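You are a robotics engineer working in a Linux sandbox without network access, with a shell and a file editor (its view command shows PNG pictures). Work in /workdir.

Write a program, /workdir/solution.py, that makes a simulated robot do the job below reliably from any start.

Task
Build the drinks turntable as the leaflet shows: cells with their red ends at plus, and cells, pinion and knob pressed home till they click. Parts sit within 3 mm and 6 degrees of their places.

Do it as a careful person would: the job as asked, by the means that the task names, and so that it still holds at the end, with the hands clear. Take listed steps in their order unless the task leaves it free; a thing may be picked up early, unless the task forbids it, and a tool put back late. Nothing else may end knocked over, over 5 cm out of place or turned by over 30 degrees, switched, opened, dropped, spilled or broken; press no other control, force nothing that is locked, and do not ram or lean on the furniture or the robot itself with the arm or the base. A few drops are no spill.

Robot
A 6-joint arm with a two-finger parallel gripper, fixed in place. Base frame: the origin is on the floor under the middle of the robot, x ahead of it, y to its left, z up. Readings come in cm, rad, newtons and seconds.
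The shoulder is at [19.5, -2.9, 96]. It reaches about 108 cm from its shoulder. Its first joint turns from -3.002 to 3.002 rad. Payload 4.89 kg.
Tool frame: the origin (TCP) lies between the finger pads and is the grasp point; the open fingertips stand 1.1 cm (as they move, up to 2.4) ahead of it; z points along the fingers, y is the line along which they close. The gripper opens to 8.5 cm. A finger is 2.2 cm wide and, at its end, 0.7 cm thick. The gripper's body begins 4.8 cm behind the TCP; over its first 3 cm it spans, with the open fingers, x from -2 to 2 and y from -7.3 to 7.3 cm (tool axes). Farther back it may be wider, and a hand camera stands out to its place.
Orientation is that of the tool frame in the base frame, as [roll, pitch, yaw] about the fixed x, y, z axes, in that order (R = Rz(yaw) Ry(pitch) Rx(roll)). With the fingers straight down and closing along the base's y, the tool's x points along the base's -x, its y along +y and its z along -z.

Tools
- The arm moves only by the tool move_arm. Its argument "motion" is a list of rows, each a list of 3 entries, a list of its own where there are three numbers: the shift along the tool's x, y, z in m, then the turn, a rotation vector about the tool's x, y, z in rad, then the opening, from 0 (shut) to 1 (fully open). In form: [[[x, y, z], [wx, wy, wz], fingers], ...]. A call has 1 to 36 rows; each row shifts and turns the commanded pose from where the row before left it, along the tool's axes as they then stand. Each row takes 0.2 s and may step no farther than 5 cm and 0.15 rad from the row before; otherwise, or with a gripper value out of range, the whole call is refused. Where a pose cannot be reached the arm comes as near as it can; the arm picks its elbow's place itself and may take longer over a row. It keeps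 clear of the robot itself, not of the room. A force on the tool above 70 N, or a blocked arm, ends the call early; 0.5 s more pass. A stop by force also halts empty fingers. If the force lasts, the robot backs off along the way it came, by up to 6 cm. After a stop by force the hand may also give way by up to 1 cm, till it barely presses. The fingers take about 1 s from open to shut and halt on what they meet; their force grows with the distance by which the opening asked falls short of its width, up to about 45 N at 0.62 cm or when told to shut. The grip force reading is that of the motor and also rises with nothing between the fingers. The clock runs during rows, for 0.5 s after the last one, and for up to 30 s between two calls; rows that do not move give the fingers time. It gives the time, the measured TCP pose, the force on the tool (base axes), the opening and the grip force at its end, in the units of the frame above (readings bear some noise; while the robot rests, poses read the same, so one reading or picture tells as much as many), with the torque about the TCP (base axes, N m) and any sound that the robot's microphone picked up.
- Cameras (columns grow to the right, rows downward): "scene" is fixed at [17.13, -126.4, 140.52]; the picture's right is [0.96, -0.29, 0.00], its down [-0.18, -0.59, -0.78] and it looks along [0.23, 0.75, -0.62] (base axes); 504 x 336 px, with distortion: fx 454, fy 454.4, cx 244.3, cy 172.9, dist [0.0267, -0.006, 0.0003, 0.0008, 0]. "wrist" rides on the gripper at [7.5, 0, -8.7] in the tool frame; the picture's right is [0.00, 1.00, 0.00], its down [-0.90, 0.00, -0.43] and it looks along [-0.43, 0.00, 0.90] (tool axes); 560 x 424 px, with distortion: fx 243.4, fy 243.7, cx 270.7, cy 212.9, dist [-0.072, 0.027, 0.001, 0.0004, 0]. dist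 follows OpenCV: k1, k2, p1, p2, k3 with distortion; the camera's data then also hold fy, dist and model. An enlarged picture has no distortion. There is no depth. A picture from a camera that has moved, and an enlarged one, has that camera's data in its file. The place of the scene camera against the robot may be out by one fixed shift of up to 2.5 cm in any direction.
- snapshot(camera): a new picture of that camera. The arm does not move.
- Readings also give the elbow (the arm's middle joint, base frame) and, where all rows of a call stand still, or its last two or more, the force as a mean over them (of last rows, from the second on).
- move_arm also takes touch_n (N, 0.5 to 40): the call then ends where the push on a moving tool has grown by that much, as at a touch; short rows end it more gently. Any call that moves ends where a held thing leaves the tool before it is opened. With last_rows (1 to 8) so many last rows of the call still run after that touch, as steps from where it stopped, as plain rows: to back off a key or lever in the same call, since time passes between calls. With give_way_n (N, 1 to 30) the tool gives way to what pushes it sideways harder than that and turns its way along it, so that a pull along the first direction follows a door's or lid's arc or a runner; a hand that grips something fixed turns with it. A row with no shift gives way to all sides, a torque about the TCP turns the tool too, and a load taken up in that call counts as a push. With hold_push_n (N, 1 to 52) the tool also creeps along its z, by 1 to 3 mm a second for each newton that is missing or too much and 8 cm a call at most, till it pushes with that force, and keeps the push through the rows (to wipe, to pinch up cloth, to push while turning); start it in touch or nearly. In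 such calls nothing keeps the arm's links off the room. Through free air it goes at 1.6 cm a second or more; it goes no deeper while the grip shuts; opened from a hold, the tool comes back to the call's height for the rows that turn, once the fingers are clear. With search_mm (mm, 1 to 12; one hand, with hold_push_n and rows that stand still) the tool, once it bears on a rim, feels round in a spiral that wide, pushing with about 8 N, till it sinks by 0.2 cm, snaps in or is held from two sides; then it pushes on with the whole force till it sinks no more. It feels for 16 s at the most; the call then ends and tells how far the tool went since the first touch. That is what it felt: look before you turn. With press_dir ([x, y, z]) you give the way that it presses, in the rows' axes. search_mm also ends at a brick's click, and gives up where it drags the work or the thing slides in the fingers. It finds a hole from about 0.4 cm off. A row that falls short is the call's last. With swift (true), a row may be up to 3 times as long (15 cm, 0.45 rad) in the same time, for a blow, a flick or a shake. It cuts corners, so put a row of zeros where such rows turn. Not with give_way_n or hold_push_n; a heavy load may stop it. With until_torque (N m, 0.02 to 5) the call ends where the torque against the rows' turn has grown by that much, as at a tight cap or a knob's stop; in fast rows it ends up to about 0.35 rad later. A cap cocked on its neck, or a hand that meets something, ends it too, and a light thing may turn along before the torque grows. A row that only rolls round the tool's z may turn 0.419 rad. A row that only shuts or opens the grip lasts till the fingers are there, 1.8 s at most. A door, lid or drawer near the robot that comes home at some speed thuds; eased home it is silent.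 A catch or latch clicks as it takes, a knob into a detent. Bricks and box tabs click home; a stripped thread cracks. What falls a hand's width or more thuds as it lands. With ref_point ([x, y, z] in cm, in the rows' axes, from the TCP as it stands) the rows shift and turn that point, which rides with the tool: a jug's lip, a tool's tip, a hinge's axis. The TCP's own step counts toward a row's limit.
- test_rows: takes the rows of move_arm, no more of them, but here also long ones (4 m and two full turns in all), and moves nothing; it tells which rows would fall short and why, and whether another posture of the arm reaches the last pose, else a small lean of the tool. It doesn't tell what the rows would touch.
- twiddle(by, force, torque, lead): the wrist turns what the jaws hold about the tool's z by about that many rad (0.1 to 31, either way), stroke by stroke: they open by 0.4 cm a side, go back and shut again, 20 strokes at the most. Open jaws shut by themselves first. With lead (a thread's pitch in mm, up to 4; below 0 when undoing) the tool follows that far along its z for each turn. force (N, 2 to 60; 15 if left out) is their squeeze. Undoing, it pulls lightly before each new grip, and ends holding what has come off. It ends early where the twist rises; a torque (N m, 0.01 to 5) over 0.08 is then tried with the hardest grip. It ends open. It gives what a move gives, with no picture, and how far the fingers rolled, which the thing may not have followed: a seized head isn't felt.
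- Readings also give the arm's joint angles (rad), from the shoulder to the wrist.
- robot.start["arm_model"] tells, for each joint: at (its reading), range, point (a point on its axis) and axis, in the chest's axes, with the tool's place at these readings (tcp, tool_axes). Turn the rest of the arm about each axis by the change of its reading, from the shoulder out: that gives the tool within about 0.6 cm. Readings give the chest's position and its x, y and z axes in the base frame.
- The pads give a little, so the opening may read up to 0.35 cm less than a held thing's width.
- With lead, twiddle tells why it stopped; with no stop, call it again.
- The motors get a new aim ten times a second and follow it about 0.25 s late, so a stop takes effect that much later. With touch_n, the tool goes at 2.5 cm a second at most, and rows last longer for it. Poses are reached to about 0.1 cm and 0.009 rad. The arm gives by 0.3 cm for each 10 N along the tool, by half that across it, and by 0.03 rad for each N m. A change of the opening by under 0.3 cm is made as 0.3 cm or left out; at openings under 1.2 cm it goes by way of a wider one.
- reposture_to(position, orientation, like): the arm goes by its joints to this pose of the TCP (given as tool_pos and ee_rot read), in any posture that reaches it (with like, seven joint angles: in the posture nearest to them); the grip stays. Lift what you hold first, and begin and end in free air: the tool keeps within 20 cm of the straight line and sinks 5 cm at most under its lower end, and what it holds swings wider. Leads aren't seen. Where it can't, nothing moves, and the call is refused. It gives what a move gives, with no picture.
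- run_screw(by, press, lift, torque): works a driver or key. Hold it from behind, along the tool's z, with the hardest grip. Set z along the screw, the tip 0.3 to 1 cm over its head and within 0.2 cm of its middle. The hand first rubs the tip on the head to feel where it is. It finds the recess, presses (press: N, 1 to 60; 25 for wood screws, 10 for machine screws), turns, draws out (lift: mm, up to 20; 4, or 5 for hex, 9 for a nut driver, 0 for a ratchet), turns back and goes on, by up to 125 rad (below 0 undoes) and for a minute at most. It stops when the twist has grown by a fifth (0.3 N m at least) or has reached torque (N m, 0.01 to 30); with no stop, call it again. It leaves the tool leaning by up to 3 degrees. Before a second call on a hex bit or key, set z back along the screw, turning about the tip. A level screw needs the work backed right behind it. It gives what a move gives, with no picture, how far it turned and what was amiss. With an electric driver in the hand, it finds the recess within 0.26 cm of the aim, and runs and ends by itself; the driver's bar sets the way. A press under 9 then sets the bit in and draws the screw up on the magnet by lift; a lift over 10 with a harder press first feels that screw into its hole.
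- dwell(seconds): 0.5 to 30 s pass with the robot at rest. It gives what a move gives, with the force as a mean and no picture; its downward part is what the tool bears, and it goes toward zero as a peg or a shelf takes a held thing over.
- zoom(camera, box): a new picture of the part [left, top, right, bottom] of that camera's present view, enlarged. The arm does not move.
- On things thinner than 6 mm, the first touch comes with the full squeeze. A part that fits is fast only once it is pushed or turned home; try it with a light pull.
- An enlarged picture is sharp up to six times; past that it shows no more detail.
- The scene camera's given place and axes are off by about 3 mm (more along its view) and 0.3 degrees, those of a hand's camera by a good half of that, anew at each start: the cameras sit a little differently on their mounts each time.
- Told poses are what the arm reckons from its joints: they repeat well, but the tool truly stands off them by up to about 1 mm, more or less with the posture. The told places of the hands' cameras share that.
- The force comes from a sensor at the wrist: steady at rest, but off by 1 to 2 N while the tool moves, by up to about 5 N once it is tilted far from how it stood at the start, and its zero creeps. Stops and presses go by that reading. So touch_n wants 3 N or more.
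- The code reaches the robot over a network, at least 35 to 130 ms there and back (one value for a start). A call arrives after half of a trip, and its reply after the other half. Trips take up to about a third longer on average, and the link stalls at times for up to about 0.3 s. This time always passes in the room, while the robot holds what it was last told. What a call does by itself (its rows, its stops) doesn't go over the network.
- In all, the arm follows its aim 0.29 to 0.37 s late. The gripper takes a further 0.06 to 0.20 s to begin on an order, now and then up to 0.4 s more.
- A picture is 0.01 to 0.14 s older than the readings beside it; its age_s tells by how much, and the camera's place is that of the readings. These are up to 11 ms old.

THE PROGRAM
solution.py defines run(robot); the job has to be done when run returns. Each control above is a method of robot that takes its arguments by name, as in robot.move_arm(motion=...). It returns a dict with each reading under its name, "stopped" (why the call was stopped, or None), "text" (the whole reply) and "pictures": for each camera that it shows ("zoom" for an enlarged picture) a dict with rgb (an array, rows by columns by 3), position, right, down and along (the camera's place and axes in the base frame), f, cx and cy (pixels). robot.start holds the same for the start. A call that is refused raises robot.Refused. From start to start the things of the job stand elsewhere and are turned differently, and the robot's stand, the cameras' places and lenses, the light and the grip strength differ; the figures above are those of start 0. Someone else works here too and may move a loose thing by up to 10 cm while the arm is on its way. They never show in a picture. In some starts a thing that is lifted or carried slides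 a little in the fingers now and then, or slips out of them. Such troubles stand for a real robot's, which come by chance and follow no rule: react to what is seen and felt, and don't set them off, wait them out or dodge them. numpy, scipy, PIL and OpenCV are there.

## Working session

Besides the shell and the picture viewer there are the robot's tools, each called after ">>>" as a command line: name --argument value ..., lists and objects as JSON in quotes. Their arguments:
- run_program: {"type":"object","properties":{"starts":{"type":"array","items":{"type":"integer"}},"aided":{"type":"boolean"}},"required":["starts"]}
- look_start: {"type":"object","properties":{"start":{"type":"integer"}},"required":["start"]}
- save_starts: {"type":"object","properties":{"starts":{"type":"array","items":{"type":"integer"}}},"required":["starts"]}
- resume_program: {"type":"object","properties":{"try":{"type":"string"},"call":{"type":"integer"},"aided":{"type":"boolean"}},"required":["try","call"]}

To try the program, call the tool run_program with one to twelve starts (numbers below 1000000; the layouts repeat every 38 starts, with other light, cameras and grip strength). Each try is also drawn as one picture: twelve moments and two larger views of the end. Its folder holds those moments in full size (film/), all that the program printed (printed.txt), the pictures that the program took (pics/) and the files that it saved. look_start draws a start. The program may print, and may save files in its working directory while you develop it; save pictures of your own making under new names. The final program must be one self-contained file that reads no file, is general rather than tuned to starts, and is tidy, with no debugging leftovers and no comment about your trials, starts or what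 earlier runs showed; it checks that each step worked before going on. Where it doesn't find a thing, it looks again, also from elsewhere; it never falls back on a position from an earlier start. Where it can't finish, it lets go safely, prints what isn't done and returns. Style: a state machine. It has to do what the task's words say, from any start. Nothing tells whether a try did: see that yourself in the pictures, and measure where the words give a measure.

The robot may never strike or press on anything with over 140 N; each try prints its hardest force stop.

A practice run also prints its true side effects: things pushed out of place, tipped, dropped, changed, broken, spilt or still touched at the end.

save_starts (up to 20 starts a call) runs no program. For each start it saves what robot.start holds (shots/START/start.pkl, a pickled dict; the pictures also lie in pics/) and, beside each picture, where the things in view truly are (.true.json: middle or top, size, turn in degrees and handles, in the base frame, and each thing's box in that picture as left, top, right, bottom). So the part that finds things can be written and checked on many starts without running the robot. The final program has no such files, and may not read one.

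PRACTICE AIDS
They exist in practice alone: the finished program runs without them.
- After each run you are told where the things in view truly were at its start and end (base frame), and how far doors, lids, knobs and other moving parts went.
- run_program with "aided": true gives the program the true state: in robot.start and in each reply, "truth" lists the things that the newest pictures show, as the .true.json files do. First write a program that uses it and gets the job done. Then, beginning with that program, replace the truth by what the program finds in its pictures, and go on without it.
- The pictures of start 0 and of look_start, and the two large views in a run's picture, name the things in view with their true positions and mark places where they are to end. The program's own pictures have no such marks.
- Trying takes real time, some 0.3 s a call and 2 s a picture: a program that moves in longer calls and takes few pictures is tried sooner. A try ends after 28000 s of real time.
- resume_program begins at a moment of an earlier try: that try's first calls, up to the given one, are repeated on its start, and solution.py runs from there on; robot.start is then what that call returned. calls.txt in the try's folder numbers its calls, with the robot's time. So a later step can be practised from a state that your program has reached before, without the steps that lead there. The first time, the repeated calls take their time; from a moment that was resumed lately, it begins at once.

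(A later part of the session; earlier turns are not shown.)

```bash
cd /workdir && cat src/h_room* src/j_bench*
```

```text
# ---------------------------------------------------------------- what stands in the hand's way


def edge_pixels(view, spacing):
    """Pixels on the picture's edges, one at the most to each square of the given side."""
    slope = np.hypot(cv2.Sobel(view.brightness, -1, 1, 0), cv2.Sobel(view.brightness, -1, 0, 1)) / 8
    rows, columns = np.array(slope.shape) // spacing
    squares = slope[:rows * spacing, :columns * spacing].reshape(rows, spacing, columns, spacing)
    squares = squares.transpose(0, 2, 1, 3).reshape(rows, columns, -1)
    row, column = np.nonzero(squares.max(axis=2) > 0.015)
    down, right = np.divmod(squares.argmax(axis=2)[row, column], spacing)
    pixels = np.column_stack([column * spacing + right, row * spacing + down]).astype(float)
    return pixels[~view.behind_fingers(view.camera.p + 30 * view.rays(pixels))]


def raised_points(view, others, table):
    """Points above the table, from the edges in one picture matched in pictures beside it."""
    steps = np.arange(-4, 5, 2)
    patches = edge_pixels(view, 5)[:, None] + np.stack(np.meshgrid(steps, steps), -1).reshape(-1, 2)

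    def pattern(picture, pixels):
        values = picture.sample(pixels, picture.brightness)
        values -= values.mean(axis=1, keepdims=True)
        return values / (np.linalg.norm(values, axis=1, keepdims=True) + 0.01)

    own = pattern(view, patches)
    ground = view.on_plane(patches, table) - view.camera.p
    depth = view.camera.p[2] - table
    shares = 1 / np.linspace(0.4, depth / max(depth - 27, 10), 90)
    match = np.array([np.min([np.sum(own * pattern(other, other.project(view.camera.p + share * ground)), axis=1)
                              for other in others], axis=0) for share in shares])
    best = match.argmax(axis=0)
    rival = np.where(np.abs(np.arange(len(shares))[:, None] - best) > 4, match, 0).max(axis=0)
    points = view.camera.p + shares[best, None] * ground.mean(axis=1)
    sure = (match.max(axis=0) > 0.85) & (match.max(axis=0) > rival + 0.15)
    return points[sure & (points[:, 2] > table + 4.5)]


def clustered(points):
    """Those of the points that have a few others close by."""
    return points[KDTree(points).query_ball_point(points, 2.5, return_length=True) > 3]


class Leaflet:
    """An A3 sheet that leans on a stand, from points in its plane and views that show its sides.

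    Its frame: the origin is the middle of its foot, y runs up the sheet and z faces the reader.
    """

    HALF_WIDTH, LENGTH, LEAN, TO_WALL = 21.0, 31.5, np.radians(30), 27.0

    def __init__(self, points, table, views):
        def offsets(heading):
            return points @ hand_down(heading, self.LEAN)[:, 0]

        facing = min(headings(720), key=lambda heading: np.var(offsets(heading)))
        normal, along = hand_down(facing, self.LEAN)[:, 0], level(facing + np.pi / 2)
        upward, middle = np.cross(normal, along), points.mean(axis=0)
        self.frame = Pose(middle - upward * (middle[2] - table) / upward[2],
                          np.column_stack([along, upward, normal]))
        places, half = np.arange(-50, 50, 0.25), round(4 * self.HALF_WIDTH)
        edges = self.edge_scores(places, views)
        sides, within = np.roll(edges, half) + np.roll(edges, -half), maximum_filter1d(edges, 2 * half - 16)
        inside = np.sum(np.abs((points - middle) @ along - places[:, None]) < self.HALF_WIDTH + 0.5, axis=1)
        scores = sides - 2 * within + 2 * inside / inside.max()
        self.frame = self.frame.shifted(places[half + scores[half:-half].argmax()] * along)
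        self.backward = -level(facing)

    def holds(self, points, thickness):
        x, _, z = self.frame.inverse()(points).T
        return (np.abs(x) < self.HALF_WIDTH + 1) & (np.abs(z) < thickness)

    def edge_scores(self, places, views):
        """For each place along the foot, how clearly the views show an edge that runs up from it."""
        x, y = np.meshgrid(places, np.arange(1, self.LENGTH - 2), indexing='ij')
        lines = self.frame(np.stack([x, y, 0 * x], -1))
        total, count = 0, 20
        for view in views:
            left, right = (np.median([view.colours(lines + side * k * self.frame.R[:, 0]) for k in (0.3, 0.6, 0.9)],
                                     axis=0) for side in (1, -1))
            shown = view.inside(view.project(lines), 8) & ~view.behind_fingers(lines)
            total += np.sum(shown * np.minimum(np.linalg.norm(left - right, axis=2) / 0.25, 1), axis=1)
            count += shown.sum(axis=1)
        return total / count

    def points(self):
        """Points on the sheet, on the sides of its stand and on the wall that it is taken to stand before."""
        x, y = np.meshgrid(np.arange(-self.HALF_WIDTH, self.HALF_WIDTH + 0.5), np.arange(0.5, self.LENGTH + 0.5))
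        sheet = self.frame(np.stack([x, y, 0 * x], -1))
        sides = sheet[:, [0, -1]].reshape(-1, 3)
        below = np.vstack([sides - drop * UP for drop in np.arange(1.5, self.LENGTH, 1.5)])
        wall = [self.frame([x, 0, 0]) + self.TO_WALL * self.backward + z * UP
                for x in np.arange(-34, 35, 2) for z in np.arange(1, 60, 2)]
        return np.vstack([sheet.reshape(-1, 3), below[below[:, 2] > self.frame.p[2]], wall])

    def shuts_off(self, point):
        """Whether a place lies under the stand or close to the wall."""
        behind, aside = (point - self.frame.p) @ self.backward, abs(self.frame.inverse()(point)[0])
        return behind > (1 if aside < self.HALF_WIDTH - 1 else self.TO_WALL - 4)

    def hides(self, points, eye):
        points, eye = self.frame.inverse()(points), self.frame.inverse()(eye)
        behind = points[..., 2] * eye[2] < 0
        met = eye + (points - eye) * eye[2] / np.where(behind, eye[2] - points[..., 2], 1)[..., None]
        return behind & (np.abs(met[..., 0]) < self.HALF_WIDTH) & (0 < met[..., 1]) & (met[..., 1] < self.LENGTH)


def find_leaflets(points, table, views):
    """The leaflets among raised points."""
    normals = np.array([hand_down(heading, Leaflet.LEAN)[:, 0] for heading in headings(180)])
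    leaflets = []
    while len(points) >= 30:
        offsets = normals @ points.T
        slabs = np.round((offsets - offsets.min()) / 0.3).astype(int)
        votes = uniform_filter1d([np.bincount(row, minlength=slabs.max() + 1) * 1.0 for row in slabs], 5)
        normal, slab = np.unravel_index(votes.argmax(), votes.shape)
        sheet = clustered(points[np.abs(slabs[normal] - slab) <= 2])
        if len(sheet) < 30 or np.ptp(sheet[:, 2]) < 4:
            break
        rough = Leaflet(sheet, table, views)
        leaflets.append(Leaflet(points[rough.holds(points, 0.8)], table, views))
        points = points[~rough.holds(points, 3.0)]
    return leaflets


def with_margin(points, margin):
    return np.column_stack([points, np.full(len(points), margin)])


class Hand:
    """The gripper at some opening, with its camera and, if it counts, what it holds (shape, pose)."""

    CAMERA_AND_WRIST = np.array([[[3, -3, -15], [11, 3, -7]], [[-5, -5, -32], [5, 5, -16]]], float)

    def __init__(self, opening, load=None):
        self.boxes = np.vstack([hand_boxes(opening), self.CAMERA_AND_WRIST])
        self.load = load
        corners = [corner for low, high in self.boxes for corner in itertools.product(*zip(low, high))]
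        self.hull = np.vstack([corners] + ([load[1](load[0].points)] if load else []))

    def hang(self, axes):
        """How far below the TCP the hand ends when the tool has these axes."""
        return float(-np.min(self.hull @ axes[2]))

    def clearance(self, things, tool):
        """The least gap between the hand and things (x, y, z, margin)."""
        things = things[np.hypot(*(things[:, :2] - tool.p[:2]).T) < 24 + 12 * np.hypot(*tool.axis[:2])]
        if len(things) == 0:
            return np.inf
        points = tool.inverse()(things[:, :3])
        gaps = np.maximum(self.boxes[:, :1] - points, points - self.boxes[:, 1:]).max(axis=2).min(axis=0)
        if self.load:
            shape, held = self.load
            x, y, z = held.inverse()(points).T
            beyond = [np.hypot(x, y) - shape.radius, shape.bottom - z, z - shape.top]
            gaps = np.minimum(gaps, np.max(beyond, axis=0))
        return float(np.min(gaps - things[:, 3]))
# ---------------------------------------------------------------- what is known of the table

USUAL_TABLE_HEIGHT = 74.0
FREE_RADIUS = 30.0


@dataclass(eq=False)
class Spot:
    """Where a loose part seems to lie, and how surely."""

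    kind: Kind
    pose: Pose
    score: float

    @property
    def middle(self):
        return self.pose(self.kind.shape.middle)

    def is_at(self, other, within):
        return self.kind is other.kind and flat_distance(self.middle, other.middle) < within


class Bench:
    """What is known of the base, the fitted parts, the loose ones and all else on the table.

    target: the spot of the part at hand. held: that part's pose in the fingers, while they hold it.
    tried: spots that were of no use. free: (point, room) of places where a part could be laid down.
    stations: the places that were looked at from high up, each with a view and the raised points seen.
    """

    def __init__(self):
        self.steps = leaflet_steps()
        self.base = None
        self.stations = []
        self.leaflets = []
        self.fixtures = np.zeros((0, 4))
        self.loose = []
        self.tried = []
        self.free = []
        self.target = None
        self.held = None

    @property
    def table(self):
        return USUAL_TABLE_HEIGHT if self.base is None else self.base.p[2] - DECK_HEIGHT

    @property
    def fitted(self):
        return [step for step in self.steps if step.seen is not None]

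    def wanted(self, kind):
        return sum(step.kind is kind and step.seen is None for step in self.steps)

    def on_base(self, points, margin=0.0):
        x, y, _ = np.moveaxis(self.base.inverse()(points), -1, 0)
        on_tab = (np.abs(x) < TAB_HALF_WIDTH + margin) & (-TAB_END - margin < y) & (y < 0)
        return on_tab | (np.hypot(x, y) < DECK_RADIUS + margin)

    def ground(self, points):
        """The points of the table, the base or the fitted platter that lie under these."""
        z = np.where(self.on_base(points), self.base.p[2], self.table)
        for step in self.fitted:
            if step.kind is PLATTER:
                on_mat = np.linalg.norm((points - self.base.p)[..., :2], axis=-1) < DECK_RADIUS
                z = np.where(on_mat, self.base(step.seat.p)[2] + PLATTER_SHAPE.mat[1], z)
        return np.concatenate([points[..., :2], z[..., None]], axis=-1)

    def hides(self, points, eye):
        """Which of the points the base or a leaflet hides from the eye."""
        share = (self.base.p[2] - points[..., 2:]) / (eye[2] - points[..., 2:])
        behind_base = (share[..., 0] > 0) & self.on_base(points + share * (eye - points))
        return np.any([behind_base] + [leaflet.hides(points, eye) for leaflet in self.leaflets], axis=0)

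    def is_fitted(self, kind, middle):
        return any(step.kind is kind and flat_distance(self.base(step.seat.p), middle) < 1.2
                   for step in self.fitted)

    def merit(self, spot):
        return spot.score - 0.03 * max(0.0, flat_distance(spot.middle, self.base.p) - 34)

    def spots_of(self, kind):
        """The spots of a kind, the likeliest first."""
        return sorted((spot for spot in self.loose if spot.kind is kind and self.merit(spot) > 0.2),
                      key=self.merit, reverse=True)

    def next_spot(self, kind):
        """Where to look for a part next, or None. One that has fallen on the base comes first."""
        fresh = [spot for spot in self.spots_of(kind) if not any(spot.is_at(old, 1.2) for old in self.tried)]
        fallen = [spot for spot in fresh if spot.score > 0.55 and self.on_base(spot.middle)]
        return next(iter(fallen + fresh), None)

    def things(self):
        """Points (x, y, z, margin) on all that the hand should keep clear of, but for its target."""
        things = [self.fixtures]
        if self.base is not None:
            things.append(with_margin(self.base(base_points()), 0))
        things += [with_margin((self.base @ step.seat)(step.kind.shape.points), 0) for step in self.fitted]
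        things += [with_margin(spot.pose(kind.shape.points), 0.15) for kind in KINDS
                   for spot in self.spots_of(kind)[:self.wanted(kind)]
                   if spot.score > 0.4 and spot is not self.target]
        return np.vstack(things)

    def is_shut_off(self, point):
        return any(leaflet.shuts_off(point) for leaflet in self.leaflets)

    def is_surveyed(self, point):
        return any(flat_distance(place, point) < 13 for place, _, _ in self.stations)

    def note_fixtures(self):
        """Works out from the stations what stands up from the table."""
        _, views, raised = zip(*self.stations)
        raised = np.vstack(raised)
        raised = clustered(raised[~self.on_base(raised, 1.0)])
        self.leaflets = find_leaflets(raised, self.table, views)
        self.loose = [spot for spot in self.loose if not self.is_shut_off(spot.middle)]
        self.fixtures = with_margin(np.vstack([raised] + [leaflet.points() for leaflet in self.leaflets]), 0.8)

    def note_parts(self, views, centre, half):
        """Renews the loose parts known in a square of the table from pictures of it; gives their maps.

        A spot that no longer shows may only be in glare, so its score fades by degrees.
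        """
        points = self.ground(grid(centre, half, MAP_STEP))
        maps = [TableMap(view, points, self.hides) for view in views]

        def in_sight(spot):
            i, j = np.round((spot.middle - centre + half)[:2] / MAP_STEP).astype(int)
            border = spot.kind.shape.size / MAP_STEP
            return border < min(i, j) and max(i, j) < len(points) - border and any(m.seen[i, j] for m in maps)

        found = [Spot(kind, kind.likeliest(ground, views), score) for kind in filter(self.wanted, KINDS)
                 for ground, score in spots(maps, kind.scorer, max(2.2, kind.shape.radius), 0.25)]
        found = [spot for spot in found if in_sight(spot)
                 and not (self.is_fitted(spot.kind, spot.middle) or self.is_shut_off(spot.middle))]
        for spot in filter(in_sight, self.loose):
            spot.score *= 0 if any(spot.is_at(other, 2.0) for other in found) else 0.55
        self.loose = [spot for spot in self.loose if spot.score > 0.2] + found
        return maps

    def note_free_places(self, maps):
        """Finds room on the bare table round the base."""
        points = maps[0].points
        bare = (mean_score(maps, TableMap.plainness) > 0) & ~self.on_base(points, 1.0)
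        patches = cv2.connectedComponents(bare.astype(np.uint8), connectivity=4)[1]
        votes = np.bincount(patches[bare & self.on_base(points, 5.0)], minlength=2)
        table = np.pad(patches == max(votes.argmax(), 1), 1).astype(np.uint8)
        room = MAP_STEP * cv2.distanceTransform(table, cv2.DIST_L2, 3)[1:-1, 1:-1]
        usable = (room > 2.5) & (np.linalg.norm(points - self.base.p, axis=2) < FREE_RADIUS)
        self.free = strongest(points[usable], room[usable], 3, 80)

    def note_target(self, spot):
        self.target = spot
        self.loose = [other for other in self.loose if not other.is_at(spot, 1.4)] + [spot]

    def note_fitted(self, step, pose):
        step.seen = pose
        self.target = None
        self.loose = [spot for spot in self.loose if not self.is_fitted(spot.kind, spot.middle)]

    def note_let_go(self, tool):
        """The held part has left the tool here: it should lie somewhere below."""
        kind, pose = self.target.kind, tool @ self.held
        self.target.pose = kind.resting(self.ground(pose(kind.shape.middle)), kind.righted(pose.axis))
        self.target.score = 1.0
        self.tried, self.held = [], None
```

```bash
cd /workdir && cat src/k_pilot* src/l_lookout*
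```

```text
# ---------------------------------------------------------------- choosing where the hand goes

CARRY_HEIGHT = 6.0


def least(options):
    """Of (cost, choice) pairs the cheapest; (inf, None) where none will do."""
    return min((option for option in options if option[0] < np.inf), key=lambda option: option[0],
               default=(np.inf, None))


class Pilot:
    """Chooses grasps and places, and takes the hand there clear of what is on the table."""

    def __init__(self, arm, eyes, bench):
        self.arm, self.eyes, self.bench = arm, eyes, bench
        self.kinematics = arm.kinematics

    def hand(self):
        """The hand as it is now, or as wide as it is about to be."""
        if self.bench.held is None:
            return Hand(max(self.arm.opening, self.arm.width))
        return Hand(self.arm.opening, (self.bench.target.kind.shape, self.bench.held))

    def travel(self, goal):
        """Goes up, across and down to the goal, as high as it takes to keep clear."""
        start, hand, things = self.arm.aim, self.hand(), self.bench.things()
        hang = max(hand.hang(start.R), hand.hang(goal.R))
        for z in max(start.p[2], goal.p[2], self.bench.table + CARRY_HEIGHT + hang) + np.arange(0, 30, 1.5):
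            way = self.kinematics.line(start.at_height(z), goal.at_height(z), 3)
            if all(hand.clearance(things, pose) > 0.8 for pose in way):
                break
        pace = self.bench.target.kind.pace if hand.load else 4.0
        self.arm.move(start.at_height(z), goal.at_height(z), goal, step=pace)

    def look_from(self, target, distance, swivel=0.0, slant=0.0, aside=FREE_SIGHT):
        """Brings the camera to see the target, from the asked side or the nearest one with room."""
        if self.bench.held is None:
            self.arm.width = FULL_OPENING
        hand, things = self.hand(), self.bench.things()
        for farther, round_by in itertools.product((0, 5, 10, 20), (0, 0.7, -0.7, 1.4, -1.4)):
            pose = self.eyes.viewpoint(target, distance + farther, swivel + round_by, slant, aside)
            if self.kinematics.can_reach(pose) and hand.clearance(things, pose) > 1.5:
                return self.travel(pose)
        raise Setback('there is no room to look from')

    def strain(self, things, hand, tool, height):
        """How awkward a tool pose is that the hand comes down to from a height; inf if it won't do."""
        if not (self.kinematics.can_reach(tool) and self.kinematics.can_reach(tool.shifted(height * UP), 0.6)):
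            return np.inf
        lean = angle_between(tool.axis, -UP)
        room = min(hand.clearance(things, tool.shifted(z * UP)) for z in ((0, 1.2, 2.4) if lean > 0.25 else (0,)))
        roll = self.kinematics.solve(tool)[2]
        return np.inf if room < 0 else 2 * max(0.0, 1 - room / 0.6) ** 2 + 6 * lean + 0.03 * roll ** 2

    def turning(self, start, goal):
        return abs(self.kinematics.split(goal)[1] - self.kinematics.split(start)[1])

    def best_place(self, kind, held, seat, start):
        """The least awkward tool pose (strain, pose) that seats a part held so, coming from start."""
        hand, things = Hand(kind.width + 0.8), self.bench.things()
        return least((self.strain(things, hand, place, kind.entry + 1)
                      + 0.2 / kind.pace * self.turning(start, place), place) for place in kind.places(held, seat))

    def easiest(self, grasps, sequel):
        """The grasp on the target with the least strain, counting what its sequel costs; or None."""
        kind, things = self.bench.target.kind, self.bench.things()
        ground = self.bench.target.pose(kind.shape.points)[:, 2].min()
        hands, options = functools.cache(Hand), []
        for grasp, room in itertools.product(grasps, kind.rooms):
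            grasp = Grasp(grasp.tool, grasp.width, room)
            hand = hands(grasp.opening)
            if grasp.tool.p[2] - hand.hang(grasp.tool.R) > ground:
                options.append((self.strain(things, hand, grasp.tool, 0) + 0.3 * (room < 1), grasp))
        best = (np.inf, None)
        for strain, grasp in sorted(options, key=lambda option: option[0]):
            if strain >= best[0] - 0.1:
                break
            held = kind.held_by(grasp.tool, self.bench.target.pose)
            best = least([best, (strain + sequel(grasp, held), grasp)])
        log('grasp', round(best[0], 2), best[1] and (best[1].tool.p.round(1), best[1].tool.axis.round(2), best[1].opening))
        return best[1]

    def grasp_for_seat(self, seat):
        """The grasp with which the target is both taken and seated most easily, or None."""
        kind = self.bench.target.kind
        return self.easiest(kind.grasps(self.bench.target.pose),
                            lambda grasp, held: self.best_place(kind, held, seat, grasp.tool)[0])

    def grasp_for_table(self):
        """A grasp with which the target can at least be laid down better than it lies, or None."""
        kind, part = self.bench.target.kind, self.bench.target.pose

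        def misfit(grasp, held):
            axes = kind.laying_axes(held, Hand(grasp.opening), 0)
            return np.inf if axes is None else 12 * max(0.0, kind.misfit(axes @ held.axis) - 0.25)

        return self.easiest(itertools.chain(kind.grasps(part), kind.rough_grasps(part)), misfit)

    def best_rest(self):
        """A tool pose that lays the held part on a free place near the base, or None."""
        bench, kind, held = self.bench, self.bench.target.kind, self.bench.held
        hand, things = Hand(self.arm.opening + 1.3), bench.things()
        load = self.hand()
        attitudes = [kind.laying_axes(held, hand, heading) for heading in headings(12)]

        def appeal(place):
            point, room = place
            return min(room - kind.shape.size, 5) - 0.06 * flat_distance(point, self.arm.aim.p)

        for point, _ in sorted(bench.free, key=appeal, reverse=True)[:12]:
            tools = []
            for axes in (axes for axes in attitudes if axes is not None):
                middle, points = axes @ held(kind.shape.middle), held(kind.shape.points) @ axes.T
                tools.append(Pose(point - [middle[0], middle[1], points[:, 2].min()], axes))
            _, tool = least((self.strain(things, hand, tool, 3) + 0.1 * self.turning(self.arm.aim, tool), tool)
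                            for tool in tools if load.clearance(things, tool) > 0.5)
            if tool:
                return tool
        return None

    def best_press(self, top):
        """The tool pose that sets the shut fingertips on a point, or None."""
        hand, things = Hand(0), self.bench.things()
        tools = [pinch(top, hand_down(heading, pitch), 0).tool
                 for heading, pitch in itertools.product(headings(24), LEANS)]
        return least((self.strain(things, hand, tool, 3) + 0.1 * self.turning(self.arm.aim, tool), tool)
                     for tool in tools)[1]
# ---------------------------------------------------------------- finding and measuring by sight

GOOD_FIT = 0.55
SURE_FIT = 0.7
SURVEY_RADIUS = 46.0


def fit_loose(views, kind, guesses):
    """The best fit of a loose part near one of the guesses. With two views its tilt is fitted too."""
    shape, fits = kind.shape, []

    def free(pose):
        return STANDING if len(views) == 1 else freedoms(np.eye(3), across(pose.axis))

    slid = (pose for pose in slide_outline(views[0], shape.plain_outline, guesses, 1.0)
            if kind.right_way_round(views[0], pose))
    for pose in itertools.islice(slid, 4 * len(views) - 1):
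        fit = fit_shape(views[:1], shape, pose, STANDING, 0.25)
        fits.append(fit if len(views) == 1 else fit_shape(views, shape, fit.pose, free(fit.pose), 0.5))
    fits = sorted((fit for fit in fits if fit.count), key=lambda fit: -fit.support)[:len(views)]
    fits = [refit_shape(views, shape, fit, free(fit.pose)) for fit in fits]
    return best_fit(fit for fit in fits if kind.right_way_round(views[0], fit.pose))


class Lookout:
    """Takes the hand's camera to the base and the parts and keeps the bench up to date."""

    def __init__(self, robot, pilot):
        self.robot, self.pilot = robot, pilot
        self.arm, self.eyes, self.bench = pilot.arm, pilot.eyes, pilot.bench
        self.target_view = None

    # ------------------------------------------------------------ the base

    def sight_marks(self, swivel=0.0, slant=0.0):
        """Looks at the deck and renews the base's pose. Gives the view, or None without the marks."""
        base = self.bench.base
        self.pilot.look_from(base.p, 23, swivel, slant)
        view = self.eyes.enlarged(base.p, 7.8)
        fit = fit_marks(view, base)
        log('marks', round(fit.support, 2), fit.count, (fit.pose.p - base.p).round(2))
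        if fit.support < 0.6 or fit.count < 50:
            return None
        self.bench.base = fit.pose
        return view

    def sight_tab(self):
        """Renews the base's pose from its tab. Tells whether it was seen."""
        tab = self.bench.base(KNOB_SEAT)
        self.pilot.look_from(tab, 24, aside=0.05)
        fit = fit_tab(self.eyes.enlarged(tab, 4.5), self.bench.base)
        if fit.support > 0.6:
            self.bench.base = fit.pose
        return fit.support > 0.6

    def sight_base(self):
        """Renews the base's pose from what of it should show. Tells whether it was seen."""
        return self.sight_marks() is not None if self.bench.wanted(PLATTER) else self.sight_tab()

    def outlines_of_base(self, place, distance, slant=0.0):
        """Looks at a place and gives the poses near it in which the base's outline shows."""
        self.pilot.look_from(place, distance, slant=slant)
        view = self.eyes.whole()
        for rough in base_candidates(view, grid(place, 22, 0.4).reshape(-1, 3), 0.4)[:2]:
            fit = fit_outline([view], base_silhouette, rough, SLIDING, [6, 4, 2, 2])
            log('outline', fit.pose.p.round(1), round(fit.support, 2))
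            if fit.support > 0.4:
                yield fit.pose

    def base_guesses(self):
        """Where the base was, then where it shows from afar: the scene camera's way first, then all round."""
        if self.bench.base is not None:
            yield self.bench.base.p
        origin = self.arm.kinematics.origin * [1, 1, 0] + (self.bench.table + DECK_HEIGHT) * UP
        middle = heading_of(np.array(self.robot.start['tool_pos']) - origin)
        centres = grid(origin, 100, 1.0).reshape(-1, 3)
        distances = np.linalg.norm(centres - origin, axis=1)
        centres = centres[(np.abs(distances - 72) < 28) & ((centres - origin) @ level(middle) > 0.3 * distances)]
        scene = View(self.robot.snapshot(camera='scene')['pictures']['scene'])
        bearings = [heading_of(pose.p - origin) for pose in base_candidates(scene, centres, 1.0)[:2]]
        for bearing in bearings + [middle + offset for offset in (0, 0.45, -0.45, 0.9, -0.9)]:
            if abs(wrap(bearing)) < 2.6:
                yield from (pose.p for pose in self.outlines_of_base(origin + 75 * level(bearing), 48, 0.4))

    def find_base(self):
        """Looks in one place after another till the base is seen. Tells whether it was."""
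        bench = self.bench
        for guess in self.base_guesses():
            for pose in self.outlines_of_base(guess, 40):
                known, bench.base = bench.base, pose
                if self.sight_base():
                    return True
                bench.base = known
        return False

    def calibrate(self):
        """Learns the camera's true seat from views of the deck. Tells whether they agree."""
        sightings = []
        for swivel, slant in ((0, 0), (0, 0.5), (2.1, 0), (-2.1, 0), (0, -0.25)):
            view = self.sight_marks(swivel, slant)
            if view is None:
                return False
            sightings.append((view, self.bench.base))
        self.bench.base, miss = self.eyes.calibrate(sightings)
        log('calibrated', self.bench.base.p.round(2), np.degrees(self.bench.base.heading).round(1), self.eyes.seat.p.round(2), round(miss, 2))
        return miss < 1.0

    def confirm_base(self, step):
        """With a part over its seat, sharpens the base's pose. Tells whether it is where it was."""
        base = self.bench.base
        if step.kind is KNOB:
            view = self.eyes.enlarged(base(step.seat.p) + UP, 2.0)
            fit = refit_knob_shaft(view, base)
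        else:
            view = self.eyes.enlarged(base(step.seat.p), 8.0)
            fit = refit_marks(view, base)
        log('confirm', (fit.pose.p - base.p).round(3), round(fit.support, 2), fit.count)
        keep('confirm', step.kind.name, view, fit.pose)
        if fit.support > SURE_FIT:
            self.bench.base = fit.pose
        return fit.support > SURE_FIT

    # ------------------------------------------------------------ the loose parts

    def station(self, place, swivel):
        """Takes three pictures from high over a place, to see what stands up there. Gives two of them."""
        inward = self.arm.kinematics.towards_robot(place) + swivel
        views = []
        for shift in (np.zeros(3), 5 * level(inward + np.pi / 2), 5 * level(inward)):
            self.pilot.look_from(place + shift, 45, swivel, aside=0.25)
            views.append(self.eyes.whole())
        self.bench.stations.append((place, views[0], raised_points(views[0], views[1:], self.bench.table)))
        return views[:2]

    def survey(self, attempt):
        """Maps the table round the base; each attempt looks from elsewhere and farther out."""
        bench = self.bench
        centre = bench.base.p - DECK_HEIGHT * UP
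        inward = level(self.arm.kinematics.towards_robot(centre))
        bench.stations, bench.tried = [], []
        views = [view for along in np.array([-15, 2, 19]) + 9 * (attempt % 2)
                 for view in self.station(centre + along * inward, (0, 0.5, -0.5)[attempt % 3])]
        bench.note_fixtures()
        bench.note_free_places(bench.note_parts(views, centre, SURVEY_RADIUS + 4 * min(attempt, 4)))
        log('survey', len(bench.leaflets), len(bench.free), [(s.kind.name, round(s.score, 2)) for s in bench.loose if s.score > 0.45])
        keep('survey', '', views, [s[2] for s in bench.stations], bench.base)

    def look_round(self, point, swivel):
        """Maps the table round a point."""
        place = np.r_[point[:2], self.bench.table]
        views = self.station(place, swivel)
        self.bench.note_fixtures()
        self.bench.note_parts(views, place, 24)
        log('round', place.round(1), [(l.frame.p[:2].round(1).tolist(), round(np.degrees(l.frame.heading))) for l in self.bench.leaflets], [(s.kind.name, round(s.score, 2)) for s in self.bench.loose if s.score > 0.45])
        keep('round', '', views, self.bench.stations[-1][2], self.bench.base, self.bench.fixtures)

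    def identify(self, spot, swivel):
        """Looks closely at a spot. Makes the part there the target and tells whether there is one."""
        bench, kind, shape = self.bench, spot.kind, spot.kind.shape
        distance = max(21, 3.1 * shape.radius)
        self.pilot.look_from(spot.middle, distance, swivel, aside=0.1)
        bench.note_parts([self.eyes.whole()], spot.middle, shape.size + 15)
        anew = [other for other in bench.spots_of(kind) if other is not spot and other.is_at(spot, 2.0)]
        spot = next(iter(anew), spot)
        ground = bench.ground(spot.middle)
        views = [self.eyes.enlarged(spot.middle, shape.size + 1.3)]
        fit = fit_loose(views, kind, kind.guesses(ground))
        log('identify', kind.name, spot.middle.round(1), round(spot.score, 2), len(anew), fit.pose and fit.pose.p.round(2), round(fit.support, 2), fit.count)
        if fit.support < SURE_FIT and anew:
            self.pilot.look_from(spot.middle, distance, swivel, slant=0.45, aside=0.1)
            views.append(self.eyes.enlarged(spot.middle, shape.size + 1.3))
            fit = fit_loose(views, kind, kind.odd_guesses(ground))
            log('!! odd', kind.name, fit.pose and (fit.pose.p.round(2), fit.pose.axis.round(2)), round(fit.support, 2), fit.count)
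        keep('identify', kind.name, views, fit.pose, ground)
        if fit.support < GOOD_FIT or bench.is_fitted(kind, fit.pose(shape.middle)):
            return False
        sight = fit.pose.p - views[0].camera.p
        sunk = max(0.0, bench.table - fit.pose(shape.points)[:, 2].min())
        bench.note_target(Spot(kind, fit.pose.shifted(sunk * sight / sight[2]), 1.0))
        self.target_view = views[0]
        return True

    def measure_from_above(self):
        """With the open fingers over the target, sharpens its pose. Tells whether it is still there."""
        spot = self.bench.target
        shape, rough = spot.kind.shape, spot.pose
        view = self.eyes.whole() if spot.kind is PLATTER else self.eyes.enlarged(spot.middle, shape.size + 0.8)
        turns = across(rough.axis) if angle_between(rough.axis, UP) > 0.001 else []
        guess = rough.towards(fit_shape([view], shape, rough, freedoms(np.eye(3)[:2], turns), 0.35).pose, 0.5)
        views, free = [self.target_view, view], freedoms(np.eye(3), turns)
        sight = unit(self.target_view.camera.p - rough.p)
        fit = fit_shape(views, shape, guess, free, 0.3)
        for lift in (0, -0.25, 0.25, -0.5, 0.5):
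            if fit.support < 0.85:
                fit = best_fit([fit, fit_shape(views, shape, rough.shifted(lift * sight), free, 0.15)])
        last = fit_shape([view], shape, fit.pose, SHIFTING, 0.1)
        log('hover', last.pose.p.round(2), round(last.support, 2), fit.pose.p.round(2), fit.pose.axis.round(3), round(fit.support, 2))
        keep('hover', spot.kind.name, [self.target_view, view], fit.pose)
        if fit.support < GOOD_FIT or last.support < 0.45:
            return False
        spot.pose = fit.pose
        return True

    def measure_in_hand(self):
        """Renews the part's pose in the fingers, in which it may have slid."""
        kind, held = self.bench.target.kind, self.bench.held
        middle = (self.arm.pose @ held)(kind.shape.middle)
        view = self.eyes.whole() if kind is PLATTER else self.eyes.enlarged(middle, kind.shape.size + 0.6)
        expected, (_, y, z) = view.tool @ held, view.tool.R.T
        fit = Fit(expected, 0.0, 0)
        for pitch, slide in itertools.product((0, 0.15, -0.15, 0.3, -0.3), (0, 0.3, 0.6, -0.3)):
            guess = expected.turned(pitch * y, kind.pads(view.tool)).shifted(slide * z)
            fit = best_fit([fit, kind.fit_in_hand(view, guess)])
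            if fit.support > SURE_FIT:
                break
        log('in hand', (view.tool.inverse() @ fit.pose).p.round(3), (view.tool.inverse() @ fit.pose).axis.round(3), 'was', held.p.round(3), round(fit.support, 2), fit.count)
        keep('hand', kind.name, view, fit.pose, expected)
        if fit.support < 0.45:
            raise Setback('it does not show in the fingers as it should')
        self.bench.held = view.tool.inverse() @ fit.pose

    # ------------------------------------------------------------ the fitted parts

    def seat_view(self, step, base):
        """A picture of a step's seat, with its poses in the base's frame."""
        shape = step.kind.shape
        return self.eyes.enlarged(base(step.seat(shape.middle)), shape.size + 0.6).seen_from(base)

    def seat_views(self, steps):
        """For each of the steps, pictures of its seat; None where the deck is not where it was."""
        bench, kind = self.bench, steps[0].kind
        if kind in (PLATTER, KNOB):
            self.sight_tab()
            middle = bench.base(steps[0].seat(kind.shape.middle))
            self.pilot.look_from(middle, max(23, 3.2 * kind.shape.radius), aside=0.1)
            return [[self.seat_view(steps[0], bench.base)]]
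        if self.sight_marks() is None:
            return None
        from_above = [self.seat_view(step, bench.base) for step in steps]
        self.pilot.look_from(bench.base.p, 23, slant=0.35)
        fit = refit_marks(self.eyes.enlarged(bench.base.p, 7.8), bench.base)
        log('slanted', (fit.pose.p - bench.base.p).round(2), round(fit.support, 2))
        base = fit.pose if fit.support > 0.4 else bench.base
        return [[view, self.seat_view(step, base)] for step, view in zip(steps, from_above)]


def pose_at_seat(step, views):
    """The pose, in the base's frame, in which the views show a step's part at its seat, or None."""
    kind, free = step.kind, freedoms(np.eye(3), across(step.seat.axis))
    lifts = (0, 0.7 * kind.catch) if kind.clicks else (0,)
    starts = [step.seat.shifted(lift * UP) for lift in lifts]
    shifted = best_fit(fit_shape(views, kind.shape, start, SHIFTING_FREELY, 0.25) for start in starts)
    fit = best_fit(fit_shape(views, kind.shape, start, free, slack)
                   for start, slack in ((shifted.pose, 0.15), (starts[-1], 0.25)))
    log('seated', kind.name, fit.pose.p.round(2), 'miss %.2f tilt %.1f' % (np.linalg.norm(fit.pose(kind.shape.middle) - step.seat(kind.shape.middle)), np.degrees(angle_between(fit.pose.axis, step.seat.axis))), round(fit.support, 2), fit.count)
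    keep('seated', kind.name, views, fit.pose, step.seat)
    return fit.pose if fit.support > SURE_FIT and kind.right_way_round(views[0], fit.pose) else None
```

```bash
cd /workdir && cat src/m_builder* dev_tail.py
```

```text
# ---------------------------------------------------------------- the job

FEELING_FORCE = 6.0
FIRM_FORCE = 14.0
GRIPPED_FORCE = 25.0
PRESSING_FORCE = 55.0
MOST_SETBACKS = 24


class State(enum.Enum):
    FIND_BASE = enum.auto()
    CALIBRATE = enum.auto()
    SURVEY = enum.auto()
    FIND_PART = enum.auto()
    INSPECT = enum.auto()
    GRASP = enum.auto()
    CARRY = enum.auto()
    INSERT = enum.auto()
    PRESS = enum.auto()
    CHECK = enum.auto()
    SET_DOWN = enum.auto()
    RECOVER = enum.auto()
    GIVE_UP = enum.auto()
    FINISH = enum.auto()
    DONE = enum.auto()


class Builder:
    """The state machine. Each state is a method that returns the next state.

    A Setback, or a call that the robot refuses, leads to RECOVER from any state.
    """

    def __init__(self, robot):
        self.robot = robot
        self.arm = Arm(robot)
        self.bench = Bench()
        self.pilot = Pilot(self.arm, Eyes(robot, self.arm), self.bench)
        self.lookout = Lookout(robot, self.pilot)
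        self.calibrated = False
        self.inspected = False
        self.surveys = 0
        self.grip = None
        self.fit_to_seat = False

    def run(self):
        state = State.FIND_BASE
        while state is not State.DONE:
            log('state', state.name)
            try:
                state = getattr(self, state.name.lower())()
            except (Setback, self.robot.Refused) as trouble:
                state = self.retry(State.RECOVER, trouble)
        missing = [step.kind.name for step in self.bench.steps if step.seen is None]
        print('Not fitted: ' + ', '.join(missing) if missing else 'The turntable is built.')

    def retry(self, state, why):
        """Counts a setback and gives the state in which to try again, unless there have been too many."""
        print(f'{self.kind.name}: {why}')
        self.step.setbacks += 1
        if self.step.setbacks <= MOST_SETBACKS:
            return state
        return State.GIVE_UP if self.step.setbacks <= MOST_SETBACKS + 3 else State.DONE

    @property
    def step(self):
        """The first step of the leaflet that is not done."""
        return next((step for step in self.bench.steps if step.seen is None), self.bench.steps[-1])

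    @property
    def kind(self):
        return self.step.kind

    @property
    def seat(self):
        return self.bench.base @ self.step.seat

    # ------------------------------------------------------------ finding

    def find_base(self):
        if not self.lookout.find_base():
            return self.retry(State.FIND_BASE, 'the base is nowhere to be seen')
        return State.CHECK if self.calibrated else State.CALIBRATE

    def calibrate(self):
        self.calibrated = self.lookout.calibrate()
        return State.SURVEY if self.calibrated else self.retry(State.FIND_BASE, 'the views of the base disagree')

    def survey(self):
        self.surveys += 1
        self.lookout.survey(self.surveys - 1)
        return State.FIND_PART

    def find_part(self):
        bench, swivel = self.bench, (0, 1.2, -1.2)[self.step.setbacks // 2 % 3]
        for _ in range(8):
            spot = bench.next_spot(self.kind)
            if spot is None:
                break
            if not bench.is_surveyed(spot.middle):
                self.lookout.look_round(spot.middle, 0)
                continue
            likely = spot.score > 0.6
            if self.lookout.identify(spot, swivel):
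                deck_shows = not bench.on_base(bench.target.middle, PLATTER_SHAPE.radius - 1)
                return State.INSPECT if self.kind is PLATTER and deck_shows else State.GRASP
            bench.tried.append(spot)
            if likely:
                self.lookout.look_round(spot.middle, swivel / 2)
        return self.retry(State.SURVEY, 'it is not where it was looked for')

    def inspect(self):
        """Looks at all the fitted parts once more before the platter covers them."""
        steps = self.bench.fitted
        pictures = self.lookout.seat_views(steps)
        if pictures is None:
            return self.retry(State.FIND_BASE, 'the base is not where it was')
        for step, views in zip(steps, pictures):
            pose = pose_at_seat(step, views)
            if pose is None or not step.fits(pose):
                step.seen, step.clicked = None, False
        self.inspected = self.kind is PLATTER
        return State.GRASP if self.inspected else self.retry(State.CHECK, 'it has left its seat')

    # ------------------------------------------------------------ fitting

    def grasp(self):
        arm, bench, kind = self.arm, self.bench, self.kind
        grasp = self.pilot.grasp_for_seat(self.seat) if kind is not PLATTER or self.inspected else None
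        self.fit_to_seat, self.inspected = grasp is not None, False
        self.grip = grasp = grasp or self.pilot.grasp_for_table()
        if grasp is None:
            bench.tried.append(bench.target)
            return self.retry(State.FIND_PART, 'there is no room or reach to take it')
        arm.width = grasp.opening
        self.pilot.travel(grasp.tool.shifted(3 * UP))
        rough = bench.target.pose
        if not self.lookout.measure_from_above():
            return self.retry(State.FIND_PART, 'it no longer lies where it was seen')
        part = bench.target.pose
        self.take(grasp.tool.turned(swing(rough.axis, part.axis), rough.p).shifted(part.p - rough.p))
        return State.CARRY if self.fit_to_seat else self.retry(State.SET_DOWN, 'it has to be laid down anew')

    def take(self, tool):
        """Feels down to the tool pose, shuts the fingers on the target and lifts it a little."""
        arm, bench, kind = self.arm, self.bench, self.kind
        on_floor = kind is PLATTER
        arm.close_in(tool, 2.9, 2.0)
        touched = arm.feel_down(arm.pose.p[2] - tool.p[2] + 0.5 * on_floor)
        log('down', touched, (arm.pose.p - tool.p).round(2))
        if touched and arm.pose.p[2] > tool.p[2] + (0.3 if self.fit_to_seat else 0.55):
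            raise Setback('the fingers met something on their way down')
        if touched and not on_floor:
            arm.nudge(0.12 * UP)
        arm.set_fingers(0)
        log('grip', arm.opening, arm.reading['grip_force'])
        if not self.grip.holds(arm.opening):
            raise Setback(f'the fingers shut to {arm.opening:.1f} cm')
        bench.held = kind.held_by(arm.pose, bench.target.pose)
        if not bench.on_base(bench.target.middle, kind.shape.radius):
            bench.free.append((bench.ground(bench.target.middle), kind.shape.size))
        arm.rise(1.5, step=0.3)

    def carry(self):
        if self.kind is PLATTER:
            self.lookout.measure_in_hand()
        for looked_again in (False, True):
            _, place = self.pilot.best_place(self.kind, self.bench.held, self.seat, self.arm.aim)
            if place is None:
                return self.retry(State.SET_DOWN, 'there is no room or reach to seat it as it is held')
            self.pilot.travel(place.shifted((self.kind.entry + (3.5 if self.kind is KNOB else 1.0)) * UP))
            if self.kind is PLATTER or self.lookout.confirm_base(self.step) or looked_again:
                return State.INSERT
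            if not self.lookout.sight_base():
                break
        return self.retry(State.SET_DOWN, 'the base is not where it was')

    def insert(self):
        """Lowers the part by feel; where it is stopped short, tries again a little to the side."""
        arm, bench, step, kind = self.arm, self.bench, self.step, self.kind
        self.lookout.measure_in_hand()
        place = kind.aligned(arm.aim.R, bench.held, self.seat)
        if np.isinf(self.pilot.strain(bench.things(), Hand(kind.width + 0.5), place, 0)):
            return self.retry(State.SET_DOWN, 'it has slid too far in the fingers')
        mate = bench.steps[bench.steps.index(step) - 1]
        if kind.shape.teeth and mate.kind.shape.teeth:
            spin = meshing_turn(kind.shape, place @ bench.held, mate.kind.shape, bench.base @ mate.seen)
            place = place.turned(spin * UP, self.seat.p)
        arm.move(place.shifted((kind.entry + 0.9) * UP), step=1)
        clicks = arm.clicks

        def limit(gap):
            if gap > kind.catch or not kind.clicks:
                return FEELING_FORCE
            return FIRM_FORCE if arm.clicks > clicks else GRIPPED_FORCE

        for number, shift in enumerate([np.zeros(3)] + [0.13 * level(heading) for heading in headings(5)]):
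            spin = 0.05 * number if kind.shape.teeth else 0
            arm.close_in(place.turned(spin * UP, self.seat.p).shifted(shift), kind.entry + 0.75, kind.entry + 0.15)
            log('entry', (arm.pose.p - place.p).round(2), place.axis.round(2))
            gap = arm.push_down(place.p[2], limit)
            log('inserted' if gap < kind.catch else '!! blocked', round(gap, 2), arm.clicks > clicks)
            if gap < kind.catch:
                step.clicked = arm.clicks > clicks
                self.let_go(0.8)
                return State.PRESS if kind.clicks and not step.clicked else State.CHECK
        raise Setback(f'it stops {gap:.1f} cm above its seat')

    def let_go(self, room):
        self.arm.set_fingers(max(self.grip.width + room, 1.3))
        self.bench.note_let_go(self.arm.pose)
        self.arm.rise(3)

    def press(self):
        """Presses the part home with the shut fingertips."""
        arm, kind = self.arm, self.kind
        height = kind.shape.radius if isinstance(kind, Lying) else kind.shape.top
        tool = self.pilot.best_press(self.seat.p + height * UP)
        if tool is None:
            return self.retry(State.FIND_PART, 'there is no room or reach to press it')
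        arm.width = 0
        self.pilot.travel(tool.shifted(2.5 * UP))
        arm.set_fingers(0)
        arm.close_in(tool, 2.0, kind.catch + 0.3)
        clicks = arm.clicks
        gap = arm.push_down(tool.p[2], lambda _: FIRM_FORCE if arm.clicks > clicks else PRESSING_FORCE)
        self.step.clicked = arm.clicks > clicks or abs(gap) < 0.2
        log('pressed', round(gap, 2), arm.clicks > clicks)
        arm.rise(3)
        return State.CHECK

    def check(self):
        """Looks whether the part of this step sits in its seat."""
        bench, step = self.bench, self.step
        pictures = self.lookout.seat_views([step])
        if pictures is None:
            return self.retry(State.FIND_BASE, 'the base is not where it was')
        pose = pose_at_seat(step, pictures[0])
        if pose and step.fits(pose) and (step.clicked or not step.kind.clicks):
            bench.note_fitted(step, pose)
            return State.FINISH if len(bench.fitted) == len(bench.steps) else State.FIND_PART
        if pose and step.kind.clicks and step.fits(pose, step.kind.catch) and step.setbacks % 4 < 3:
            return self.retry(State.PRESS, 'it has not clicked home')
        step.clicked = False
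        return self.retry(State.FIND_PART, 'it is not in its seat')

    # ------------------------------------------------------------ setbacks and the end

    def set_down(self):
        """Lays the held part on the table, to take it afresh."""
        arm, bench = self.arm, self.bench
        rest = self.pilot.best_rest() if self.step.setbacks <= MOST_SETBACKS + 1 else None
        if rest:
            self.pilot.travel(rest.shifted(2.5 * UP))
        log('set down', rest and (rest.p.round(1), rest.axis.round(2)))
        arm.feel_down(arm.pose.p[2] - self.pilot.hand().hang(arm.pose.R) - bench.table + 0.5)
        self.let_go(1.3)
        if self.step.setbacks > MOST_SETBACKS:
            return State.FINISH
        return State.FIND_PART if self.lookout.sight_base() else State.FIND_BASE

    def free_hand(self):
        """Finds out whether the fingers still hold the part, opens them if not, and backs off."""
        arm, bench = self.arm, self.bench
        arm.set_fingers(arm.width)
        if bench.held is not None and not self.grip.holds(arm.opening):
            bench.note_let_go(arm.pose)
        if bench.held is None:
            arm.set_fingers(max(arm.opening + 0.8, 1.3))
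        arm.rise(2 if bench.held else 3.5)

    def recover(self):
        self.free_hand()
        target = self.bench.target
        if self.bench.held is not None:
            again = self.fit_to_seat and self.kind is not PLATTER and self.step.setbacks % 3 > 0
            return State.CARRY if again else State.SET_DOWN
        if not self.calibrated:
            return State.FIND_BASE
        return State.CHECK if target and self.bench.on_base(target.middle) else State.FIND_PART

    def give_up(self):
        self.free_hand()
        return State.FINISH if self.bench.held is None else State.SET_DOWN

    def finish(self):
        self.arm.move(self.arm.aim.at_height(max(self.arm.aim.p[2], self.bench.table + 25)))
        return State.DONE


def run(robot):
    Builder(robot).run()


# ---- development only
import pickle as _pickle, time as _time
_LOG = open('log.txt', 'w'); _KEEP = []; _B = []
def log(*a):
    import builtins
    builtins.print('%6.1f' % (_B[0].arm.reading['time_s'] if _B else 0), *a, file=_LOG, flush=True)
_print = print
def print(*a):
    _print(*a); log('!!', *a)
def _cv(x):
    if isinstance(x, View): return ('View', {k: _cv(v) for k, v in x.__dict__.items() if k not in ('tones', 'brightness', 'smooth')})
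    if isinstance(x, Pose): return ('Pose', x.p, x.R)
    if isinstance(x, dict): return {k: _cv(v) for k, v in x.items()}
    if isinstance(x, (list, tuple)): return [_cv(v) for v in x]
    return x
def keep(*a): _KEEP.append(_cv(list(a)))
def run(robot):
    b = Builder(robot); _B.append(b)
    try: b.run()
    finally: _pickle.dump(_KEEP, open('save.pkl', 'wb'))
```

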